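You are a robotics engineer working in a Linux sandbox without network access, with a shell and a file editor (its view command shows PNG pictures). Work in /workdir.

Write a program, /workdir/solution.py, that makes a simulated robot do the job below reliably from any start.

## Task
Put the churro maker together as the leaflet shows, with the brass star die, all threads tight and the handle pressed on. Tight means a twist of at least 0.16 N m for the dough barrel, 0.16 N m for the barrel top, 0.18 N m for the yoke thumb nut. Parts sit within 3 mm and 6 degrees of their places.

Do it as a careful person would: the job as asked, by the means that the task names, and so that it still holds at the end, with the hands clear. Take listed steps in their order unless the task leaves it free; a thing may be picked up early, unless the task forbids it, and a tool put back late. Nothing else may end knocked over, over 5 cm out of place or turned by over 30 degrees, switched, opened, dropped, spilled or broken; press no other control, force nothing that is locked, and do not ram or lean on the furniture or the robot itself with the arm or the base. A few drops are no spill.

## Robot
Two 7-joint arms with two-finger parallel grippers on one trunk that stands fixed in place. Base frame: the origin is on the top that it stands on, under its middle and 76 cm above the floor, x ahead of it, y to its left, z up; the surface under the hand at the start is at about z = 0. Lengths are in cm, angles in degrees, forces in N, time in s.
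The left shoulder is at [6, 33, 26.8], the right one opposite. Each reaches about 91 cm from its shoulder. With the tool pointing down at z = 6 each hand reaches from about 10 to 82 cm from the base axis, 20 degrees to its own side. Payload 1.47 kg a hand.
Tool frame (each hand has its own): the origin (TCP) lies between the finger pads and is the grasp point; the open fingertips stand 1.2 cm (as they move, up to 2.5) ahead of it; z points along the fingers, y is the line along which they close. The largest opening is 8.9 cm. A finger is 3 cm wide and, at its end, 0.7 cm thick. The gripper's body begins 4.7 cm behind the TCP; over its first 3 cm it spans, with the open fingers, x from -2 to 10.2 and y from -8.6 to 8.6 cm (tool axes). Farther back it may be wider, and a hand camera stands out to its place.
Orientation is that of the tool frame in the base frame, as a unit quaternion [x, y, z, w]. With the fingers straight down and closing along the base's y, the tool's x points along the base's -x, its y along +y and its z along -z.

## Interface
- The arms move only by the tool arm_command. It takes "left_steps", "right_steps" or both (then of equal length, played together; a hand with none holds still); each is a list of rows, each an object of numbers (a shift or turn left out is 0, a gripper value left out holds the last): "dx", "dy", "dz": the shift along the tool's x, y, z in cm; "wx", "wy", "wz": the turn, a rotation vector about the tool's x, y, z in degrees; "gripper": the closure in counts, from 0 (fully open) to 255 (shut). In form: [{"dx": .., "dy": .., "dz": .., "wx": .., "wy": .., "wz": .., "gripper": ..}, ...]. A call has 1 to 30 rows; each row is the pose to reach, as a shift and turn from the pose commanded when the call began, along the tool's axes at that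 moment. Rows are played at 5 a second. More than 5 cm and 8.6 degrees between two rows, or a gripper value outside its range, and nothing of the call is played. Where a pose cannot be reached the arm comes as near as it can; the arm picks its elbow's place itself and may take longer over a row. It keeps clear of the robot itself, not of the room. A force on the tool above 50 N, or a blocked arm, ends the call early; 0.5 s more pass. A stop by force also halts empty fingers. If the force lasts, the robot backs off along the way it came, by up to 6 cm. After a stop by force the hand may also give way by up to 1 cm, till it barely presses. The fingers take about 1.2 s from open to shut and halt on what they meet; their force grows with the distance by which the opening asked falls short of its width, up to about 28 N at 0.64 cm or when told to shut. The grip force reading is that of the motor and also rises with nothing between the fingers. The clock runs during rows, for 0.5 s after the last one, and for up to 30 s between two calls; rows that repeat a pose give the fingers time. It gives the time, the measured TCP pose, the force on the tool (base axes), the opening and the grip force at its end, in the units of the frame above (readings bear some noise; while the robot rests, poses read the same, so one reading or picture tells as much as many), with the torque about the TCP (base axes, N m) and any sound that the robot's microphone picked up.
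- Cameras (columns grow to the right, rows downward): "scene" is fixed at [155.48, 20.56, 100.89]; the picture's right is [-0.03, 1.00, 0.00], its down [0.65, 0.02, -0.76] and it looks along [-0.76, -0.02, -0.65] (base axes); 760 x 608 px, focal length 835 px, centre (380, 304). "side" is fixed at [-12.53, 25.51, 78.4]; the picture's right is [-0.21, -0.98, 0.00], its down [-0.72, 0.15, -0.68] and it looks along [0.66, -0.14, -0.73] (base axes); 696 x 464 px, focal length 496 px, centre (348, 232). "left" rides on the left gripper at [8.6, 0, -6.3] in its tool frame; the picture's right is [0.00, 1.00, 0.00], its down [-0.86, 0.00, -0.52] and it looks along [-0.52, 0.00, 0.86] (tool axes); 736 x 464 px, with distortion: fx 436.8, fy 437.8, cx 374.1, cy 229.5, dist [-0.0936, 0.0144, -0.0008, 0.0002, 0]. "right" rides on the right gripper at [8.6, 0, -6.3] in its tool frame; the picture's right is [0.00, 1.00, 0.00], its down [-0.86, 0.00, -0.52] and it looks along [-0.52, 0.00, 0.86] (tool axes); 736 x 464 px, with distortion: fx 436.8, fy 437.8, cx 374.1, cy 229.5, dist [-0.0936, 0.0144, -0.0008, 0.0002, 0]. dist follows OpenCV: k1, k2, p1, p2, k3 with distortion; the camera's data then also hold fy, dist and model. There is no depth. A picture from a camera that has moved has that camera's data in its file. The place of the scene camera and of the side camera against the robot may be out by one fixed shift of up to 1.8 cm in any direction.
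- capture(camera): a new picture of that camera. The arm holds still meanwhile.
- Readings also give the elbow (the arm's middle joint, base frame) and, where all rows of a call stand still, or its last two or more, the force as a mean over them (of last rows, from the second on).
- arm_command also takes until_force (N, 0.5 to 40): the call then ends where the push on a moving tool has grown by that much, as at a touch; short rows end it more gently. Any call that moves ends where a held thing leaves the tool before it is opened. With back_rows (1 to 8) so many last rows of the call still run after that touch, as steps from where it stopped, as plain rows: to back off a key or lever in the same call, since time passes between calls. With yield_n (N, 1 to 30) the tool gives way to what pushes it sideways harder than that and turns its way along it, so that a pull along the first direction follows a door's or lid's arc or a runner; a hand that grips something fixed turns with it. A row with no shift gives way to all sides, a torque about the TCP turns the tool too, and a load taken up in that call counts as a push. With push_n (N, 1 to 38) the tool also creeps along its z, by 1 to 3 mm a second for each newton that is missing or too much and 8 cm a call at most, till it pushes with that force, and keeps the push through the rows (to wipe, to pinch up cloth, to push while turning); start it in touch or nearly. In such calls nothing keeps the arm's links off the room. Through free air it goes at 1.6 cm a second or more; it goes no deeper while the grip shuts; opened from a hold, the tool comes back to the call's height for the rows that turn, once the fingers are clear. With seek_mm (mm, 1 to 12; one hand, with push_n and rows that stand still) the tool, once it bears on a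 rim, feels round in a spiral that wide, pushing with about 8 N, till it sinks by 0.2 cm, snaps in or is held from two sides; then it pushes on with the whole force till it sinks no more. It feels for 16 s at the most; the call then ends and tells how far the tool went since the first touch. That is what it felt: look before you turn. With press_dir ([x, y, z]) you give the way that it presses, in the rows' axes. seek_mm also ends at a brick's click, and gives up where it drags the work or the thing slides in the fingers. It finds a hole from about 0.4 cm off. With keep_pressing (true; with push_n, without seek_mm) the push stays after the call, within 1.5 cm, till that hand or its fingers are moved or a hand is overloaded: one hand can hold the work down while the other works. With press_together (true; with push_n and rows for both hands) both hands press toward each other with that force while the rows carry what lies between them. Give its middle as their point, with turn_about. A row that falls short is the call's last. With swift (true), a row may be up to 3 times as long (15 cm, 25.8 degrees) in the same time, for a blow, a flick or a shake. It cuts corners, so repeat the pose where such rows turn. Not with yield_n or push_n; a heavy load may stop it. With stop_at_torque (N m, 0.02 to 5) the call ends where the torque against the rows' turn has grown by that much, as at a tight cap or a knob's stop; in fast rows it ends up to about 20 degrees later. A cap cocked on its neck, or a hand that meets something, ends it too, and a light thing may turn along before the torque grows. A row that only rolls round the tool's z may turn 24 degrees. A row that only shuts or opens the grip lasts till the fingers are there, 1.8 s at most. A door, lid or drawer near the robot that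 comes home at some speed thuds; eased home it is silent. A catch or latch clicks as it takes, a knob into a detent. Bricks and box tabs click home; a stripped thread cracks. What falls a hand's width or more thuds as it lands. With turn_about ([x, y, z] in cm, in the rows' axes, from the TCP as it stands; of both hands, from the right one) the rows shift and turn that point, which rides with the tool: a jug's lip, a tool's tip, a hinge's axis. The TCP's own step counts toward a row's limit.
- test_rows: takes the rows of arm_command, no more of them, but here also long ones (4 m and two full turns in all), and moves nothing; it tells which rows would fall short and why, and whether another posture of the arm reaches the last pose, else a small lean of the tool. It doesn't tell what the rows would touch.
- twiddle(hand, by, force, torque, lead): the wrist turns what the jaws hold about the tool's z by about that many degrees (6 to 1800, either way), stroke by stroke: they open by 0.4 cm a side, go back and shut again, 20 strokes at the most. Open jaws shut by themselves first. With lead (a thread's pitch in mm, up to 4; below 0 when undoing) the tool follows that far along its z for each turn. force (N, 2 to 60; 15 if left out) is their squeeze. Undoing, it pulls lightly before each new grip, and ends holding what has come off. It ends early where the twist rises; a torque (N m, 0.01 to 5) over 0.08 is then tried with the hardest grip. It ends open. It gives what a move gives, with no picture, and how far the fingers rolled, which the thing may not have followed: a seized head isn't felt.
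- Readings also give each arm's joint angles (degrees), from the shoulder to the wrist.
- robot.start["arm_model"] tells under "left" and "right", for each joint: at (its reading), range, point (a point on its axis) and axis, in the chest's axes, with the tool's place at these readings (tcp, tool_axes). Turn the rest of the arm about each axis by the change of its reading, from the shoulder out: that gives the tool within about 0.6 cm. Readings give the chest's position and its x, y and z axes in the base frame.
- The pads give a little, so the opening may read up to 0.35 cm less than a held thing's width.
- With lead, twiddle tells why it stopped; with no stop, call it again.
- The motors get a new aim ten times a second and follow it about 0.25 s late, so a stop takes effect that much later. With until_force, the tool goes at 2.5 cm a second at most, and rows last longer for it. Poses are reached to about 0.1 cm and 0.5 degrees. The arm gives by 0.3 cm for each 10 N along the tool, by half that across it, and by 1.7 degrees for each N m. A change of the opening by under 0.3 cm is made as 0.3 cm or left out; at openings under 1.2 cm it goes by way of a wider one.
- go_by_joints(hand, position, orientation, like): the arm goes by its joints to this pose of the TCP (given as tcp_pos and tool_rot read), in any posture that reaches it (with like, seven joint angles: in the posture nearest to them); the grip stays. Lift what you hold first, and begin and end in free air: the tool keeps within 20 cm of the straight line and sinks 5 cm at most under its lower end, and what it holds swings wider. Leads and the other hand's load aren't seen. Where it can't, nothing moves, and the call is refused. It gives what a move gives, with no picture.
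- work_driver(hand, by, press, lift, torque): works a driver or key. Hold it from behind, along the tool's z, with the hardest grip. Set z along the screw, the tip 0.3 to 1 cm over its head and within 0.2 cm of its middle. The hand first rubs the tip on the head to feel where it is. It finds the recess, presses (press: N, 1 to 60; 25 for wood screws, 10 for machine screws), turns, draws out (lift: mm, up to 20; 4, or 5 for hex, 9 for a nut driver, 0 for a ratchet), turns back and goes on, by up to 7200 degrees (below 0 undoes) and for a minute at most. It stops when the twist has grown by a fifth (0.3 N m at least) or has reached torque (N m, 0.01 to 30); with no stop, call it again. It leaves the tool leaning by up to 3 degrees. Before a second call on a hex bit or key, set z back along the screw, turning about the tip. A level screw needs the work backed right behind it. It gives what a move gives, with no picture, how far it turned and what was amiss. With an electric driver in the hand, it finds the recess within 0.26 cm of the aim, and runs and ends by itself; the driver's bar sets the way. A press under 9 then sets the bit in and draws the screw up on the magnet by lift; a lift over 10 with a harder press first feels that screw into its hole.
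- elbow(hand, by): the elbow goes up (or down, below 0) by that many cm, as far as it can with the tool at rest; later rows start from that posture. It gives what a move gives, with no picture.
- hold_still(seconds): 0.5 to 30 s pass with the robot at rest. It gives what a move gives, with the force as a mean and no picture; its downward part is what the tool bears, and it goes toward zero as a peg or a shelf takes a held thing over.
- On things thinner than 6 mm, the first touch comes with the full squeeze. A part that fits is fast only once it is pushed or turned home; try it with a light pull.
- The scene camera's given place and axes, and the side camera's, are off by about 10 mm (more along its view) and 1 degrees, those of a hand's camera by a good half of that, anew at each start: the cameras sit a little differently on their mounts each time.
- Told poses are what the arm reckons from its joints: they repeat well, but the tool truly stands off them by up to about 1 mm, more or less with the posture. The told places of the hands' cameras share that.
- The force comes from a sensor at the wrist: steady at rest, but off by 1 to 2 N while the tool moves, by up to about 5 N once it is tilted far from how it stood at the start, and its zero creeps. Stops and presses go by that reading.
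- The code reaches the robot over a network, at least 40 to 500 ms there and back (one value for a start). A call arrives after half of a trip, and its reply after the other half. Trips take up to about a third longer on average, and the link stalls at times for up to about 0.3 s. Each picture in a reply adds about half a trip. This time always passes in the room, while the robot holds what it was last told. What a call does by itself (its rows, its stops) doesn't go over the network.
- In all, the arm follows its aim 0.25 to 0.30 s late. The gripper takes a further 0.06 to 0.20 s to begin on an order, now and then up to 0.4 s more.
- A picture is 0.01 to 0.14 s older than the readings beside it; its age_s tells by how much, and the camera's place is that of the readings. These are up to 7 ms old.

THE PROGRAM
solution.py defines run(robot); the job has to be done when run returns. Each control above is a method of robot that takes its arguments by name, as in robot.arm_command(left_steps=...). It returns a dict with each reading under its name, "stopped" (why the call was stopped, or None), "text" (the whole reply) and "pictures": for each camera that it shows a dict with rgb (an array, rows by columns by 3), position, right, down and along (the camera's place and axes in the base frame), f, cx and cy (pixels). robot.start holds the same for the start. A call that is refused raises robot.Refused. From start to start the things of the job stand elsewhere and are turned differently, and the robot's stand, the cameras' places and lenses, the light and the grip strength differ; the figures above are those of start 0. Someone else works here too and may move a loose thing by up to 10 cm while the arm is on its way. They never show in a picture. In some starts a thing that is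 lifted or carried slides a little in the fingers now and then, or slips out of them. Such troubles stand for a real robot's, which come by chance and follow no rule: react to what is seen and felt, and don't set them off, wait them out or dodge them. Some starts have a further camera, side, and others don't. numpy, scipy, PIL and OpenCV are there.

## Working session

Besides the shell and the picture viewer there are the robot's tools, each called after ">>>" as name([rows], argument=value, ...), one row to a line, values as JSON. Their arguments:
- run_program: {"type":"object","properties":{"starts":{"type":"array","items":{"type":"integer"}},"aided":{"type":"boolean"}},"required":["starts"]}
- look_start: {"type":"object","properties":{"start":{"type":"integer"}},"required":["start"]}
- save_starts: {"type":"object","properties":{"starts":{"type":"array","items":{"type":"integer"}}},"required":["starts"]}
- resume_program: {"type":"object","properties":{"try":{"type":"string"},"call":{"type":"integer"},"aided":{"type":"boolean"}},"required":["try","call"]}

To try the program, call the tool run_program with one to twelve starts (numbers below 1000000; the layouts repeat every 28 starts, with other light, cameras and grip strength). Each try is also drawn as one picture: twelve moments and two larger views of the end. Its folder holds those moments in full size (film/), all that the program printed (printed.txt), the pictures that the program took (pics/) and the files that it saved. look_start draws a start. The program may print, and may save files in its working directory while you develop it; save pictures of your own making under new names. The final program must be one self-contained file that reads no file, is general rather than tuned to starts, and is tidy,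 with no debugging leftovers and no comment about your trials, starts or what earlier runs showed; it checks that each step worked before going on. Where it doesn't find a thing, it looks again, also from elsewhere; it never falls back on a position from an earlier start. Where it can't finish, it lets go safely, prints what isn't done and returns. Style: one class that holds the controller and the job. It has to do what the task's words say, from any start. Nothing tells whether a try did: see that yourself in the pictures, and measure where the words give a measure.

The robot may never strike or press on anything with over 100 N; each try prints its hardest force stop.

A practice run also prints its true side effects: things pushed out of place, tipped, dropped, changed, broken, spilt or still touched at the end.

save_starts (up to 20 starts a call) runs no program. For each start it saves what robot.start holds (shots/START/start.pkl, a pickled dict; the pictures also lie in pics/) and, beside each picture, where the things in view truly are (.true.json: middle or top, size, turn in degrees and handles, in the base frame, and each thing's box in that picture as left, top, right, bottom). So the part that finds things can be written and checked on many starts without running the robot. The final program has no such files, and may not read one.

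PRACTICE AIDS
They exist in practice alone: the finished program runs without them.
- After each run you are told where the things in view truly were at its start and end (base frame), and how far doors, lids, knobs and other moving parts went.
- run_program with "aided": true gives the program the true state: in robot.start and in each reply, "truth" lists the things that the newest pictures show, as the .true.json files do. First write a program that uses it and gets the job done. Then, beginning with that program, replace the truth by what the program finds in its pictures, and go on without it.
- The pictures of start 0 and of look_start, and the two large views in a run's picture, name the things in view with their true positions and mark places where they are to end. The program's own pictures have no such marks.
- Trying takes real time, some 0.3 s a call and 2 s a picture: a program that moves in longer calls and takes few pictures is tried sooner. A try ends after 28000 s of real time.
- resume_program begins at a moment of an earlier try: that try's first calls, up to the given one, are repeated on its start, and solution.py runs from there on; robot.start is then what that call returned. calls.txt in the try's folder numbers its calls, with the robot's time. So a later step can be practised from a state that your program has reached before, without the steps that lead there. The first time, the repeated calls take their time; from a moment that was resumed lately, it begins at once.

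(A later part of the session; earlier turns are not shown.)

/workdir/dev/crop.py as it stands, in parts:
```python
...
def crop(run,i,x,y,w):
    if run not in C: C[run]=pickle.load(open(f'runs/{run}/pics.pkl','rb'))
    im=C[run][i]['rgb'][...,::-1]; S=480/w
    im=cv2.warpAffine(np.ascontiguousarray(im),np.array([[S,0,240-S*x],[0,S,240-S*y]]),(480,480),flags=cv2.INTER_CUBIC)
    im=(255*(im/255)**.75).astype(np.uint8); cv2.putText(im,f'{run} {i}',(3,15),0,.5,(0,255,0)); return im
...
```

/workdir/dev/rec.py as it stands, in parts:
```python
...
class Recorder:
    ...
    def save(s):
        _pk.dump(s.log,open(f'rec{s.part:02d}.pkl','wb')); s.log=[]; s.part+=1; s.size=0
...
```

View /workdir/runs/045_start529/film.png

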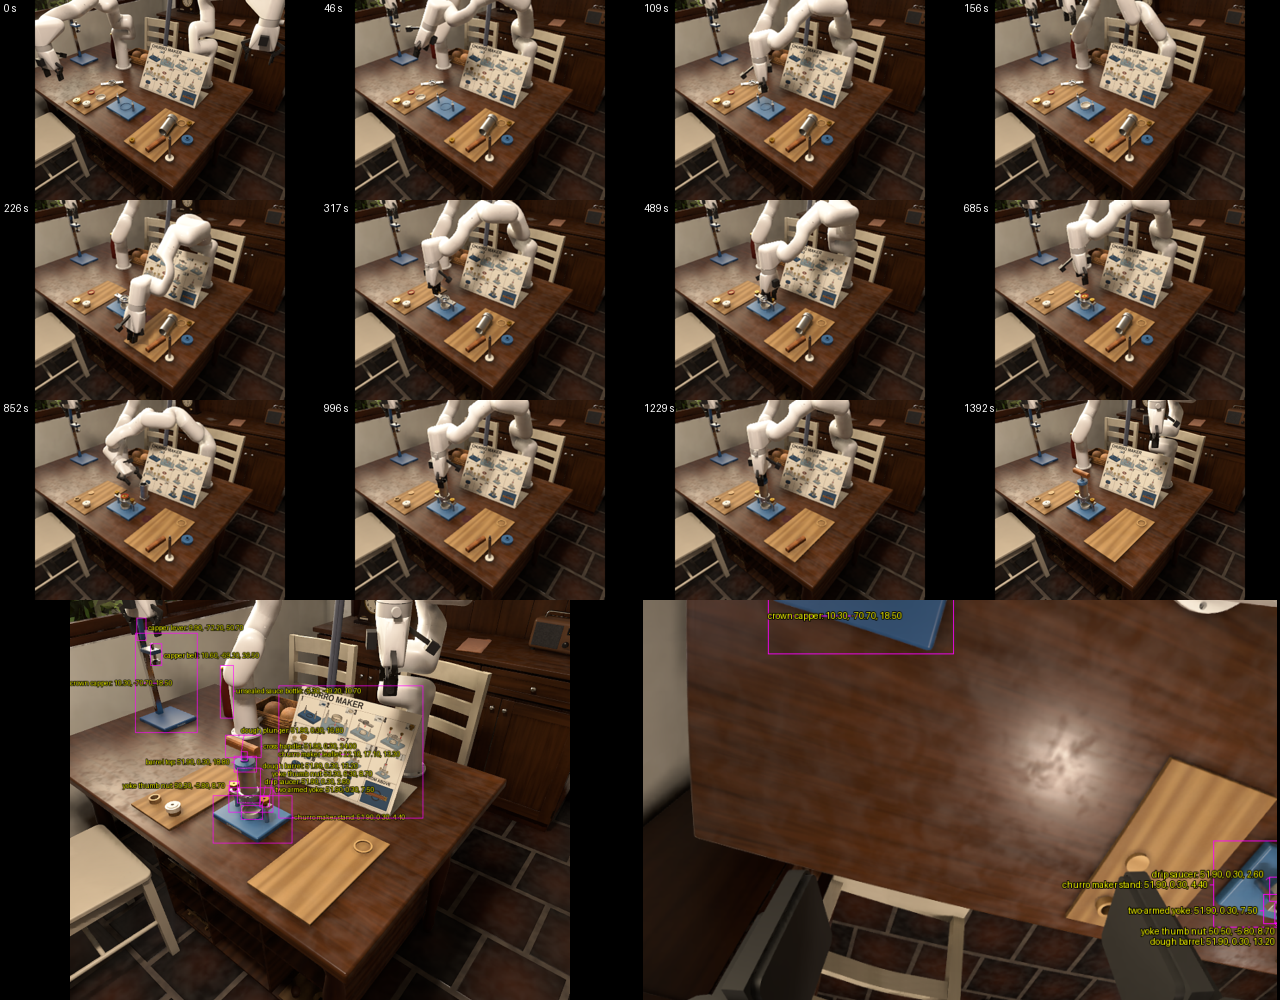

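```bash
cd /workdir
python3 - <<'E'
from PIL import Image, ImageDraw
import glob
tiles=[]
for s in range(522,532):
    d=glob.glob(f'runs/04[45]_start{s}')[0]
    im=Image.open(d+'/film.png').convert('RGB').crop((70,600,570,1000))
    ImageDraw.Draw(im).text((5,5),str(s),fill=(255,0,0))
    tiles.append(im)
W=Image.new('RGB',(2000,1200))
for i,t in enumerate(tiles): W.paste(t,((i%4)*500,(i//4)*400))
W.save('dev/last_ten.png')
E
cmp solution.py runs/045_start531/solution.py && echo "same as the tried file"
python3 -m py_compile solution.py && echo compiles
grep -nE "truth|open\(|pickle|imwrite|\.save\(|TODO|debug|start [0-9]|run 0|layout" solution.py | head; grep -nE "^(import|from|class|def run)" solution.py
```

```text
same as the tried file
compiles
7:from contextlib import suppress
8:from copy import copy
9:from functools import lru_cache
10:from itertools import product
11:from types import SimpleNamespace as Record
13:import cv2
14:import numpy as np
15:from numpy.lib.stride_tricks import sliding_window_view
16:from scipy.optimize import least_squares
17:from scipy.spatial import ConvexHull
18:from scipy.spatial.transform import Rotation
908:class ChurroAssembler:
1858:def run(robot):
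```

View /workdir/dev/last_ten.png

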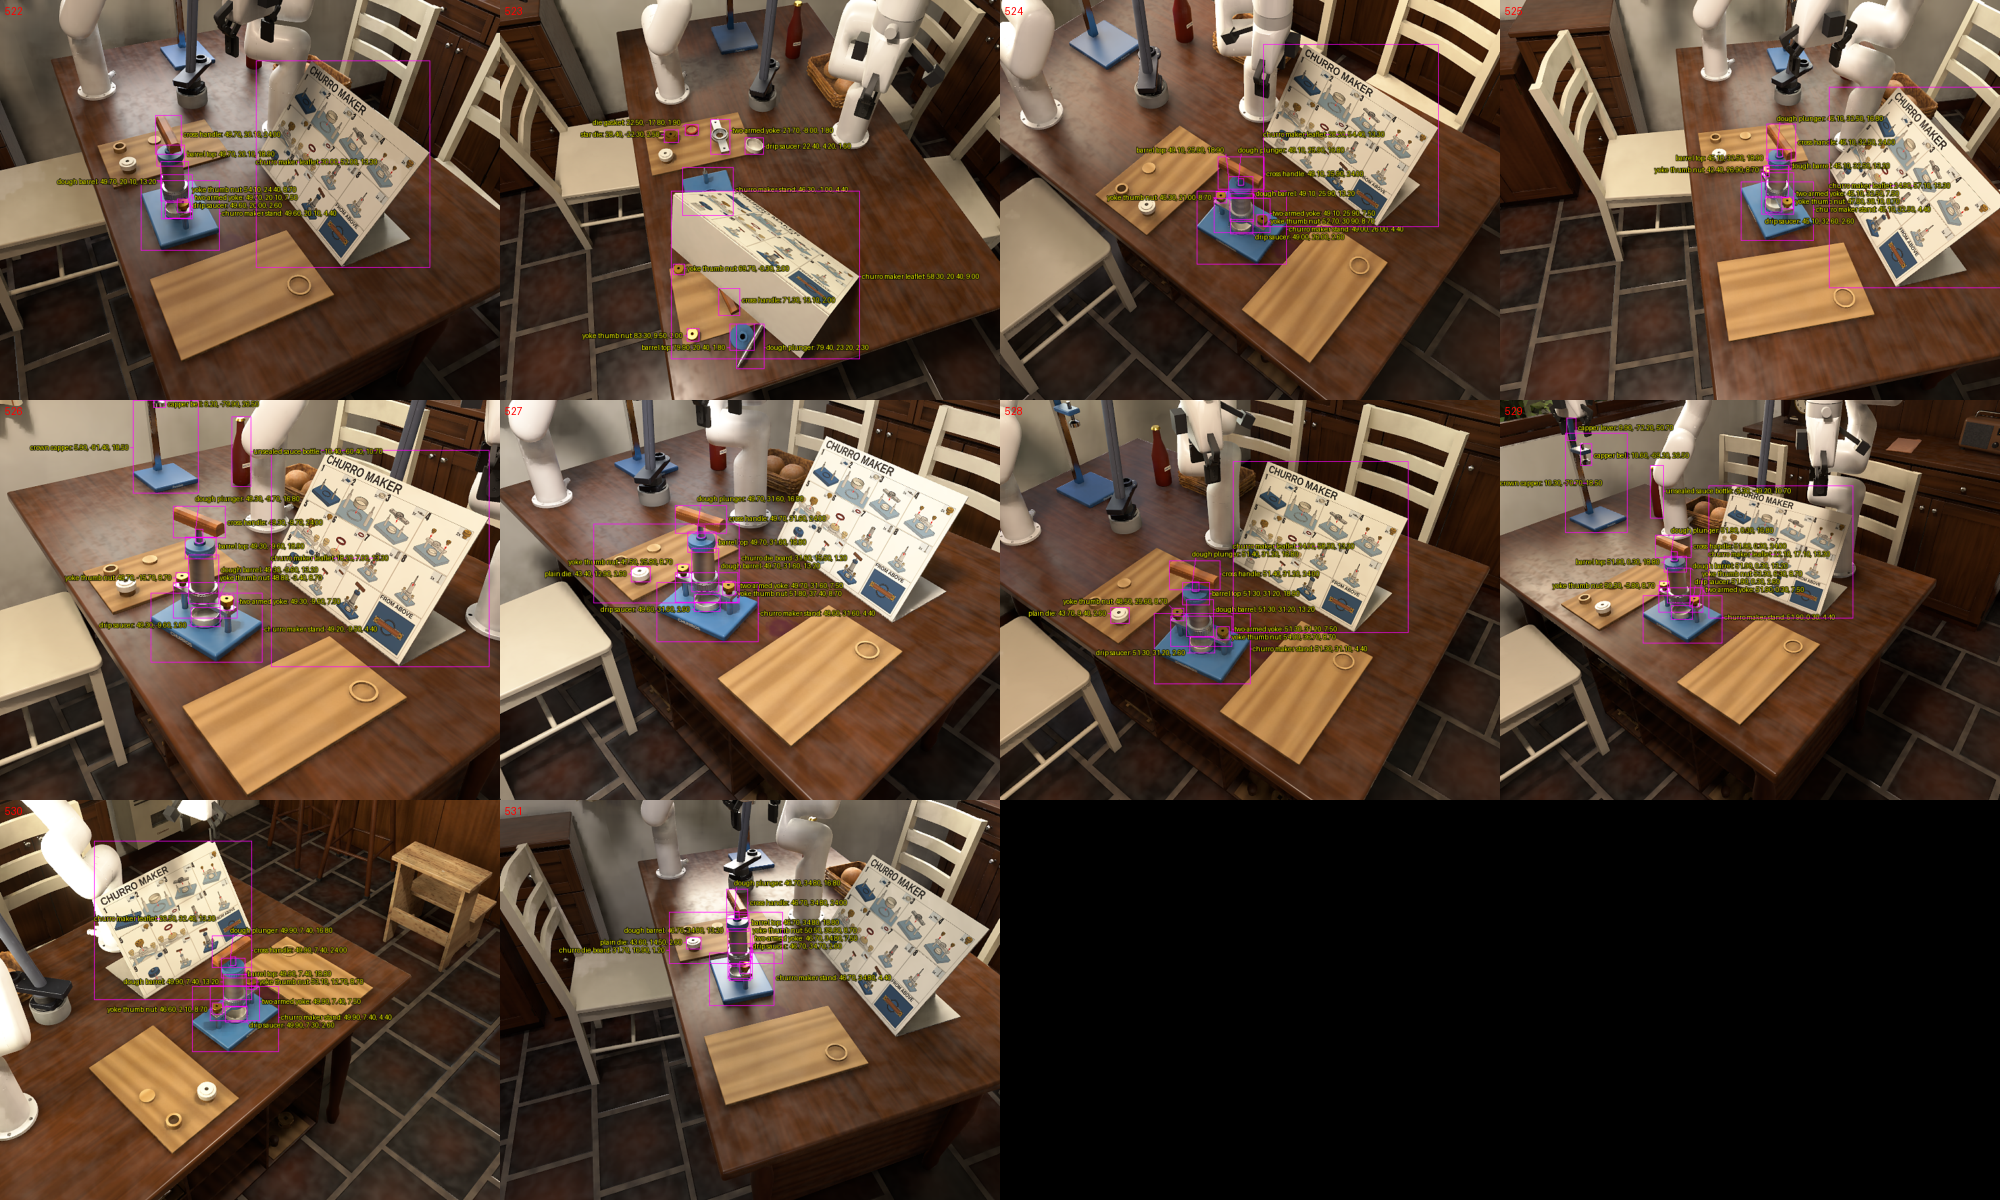

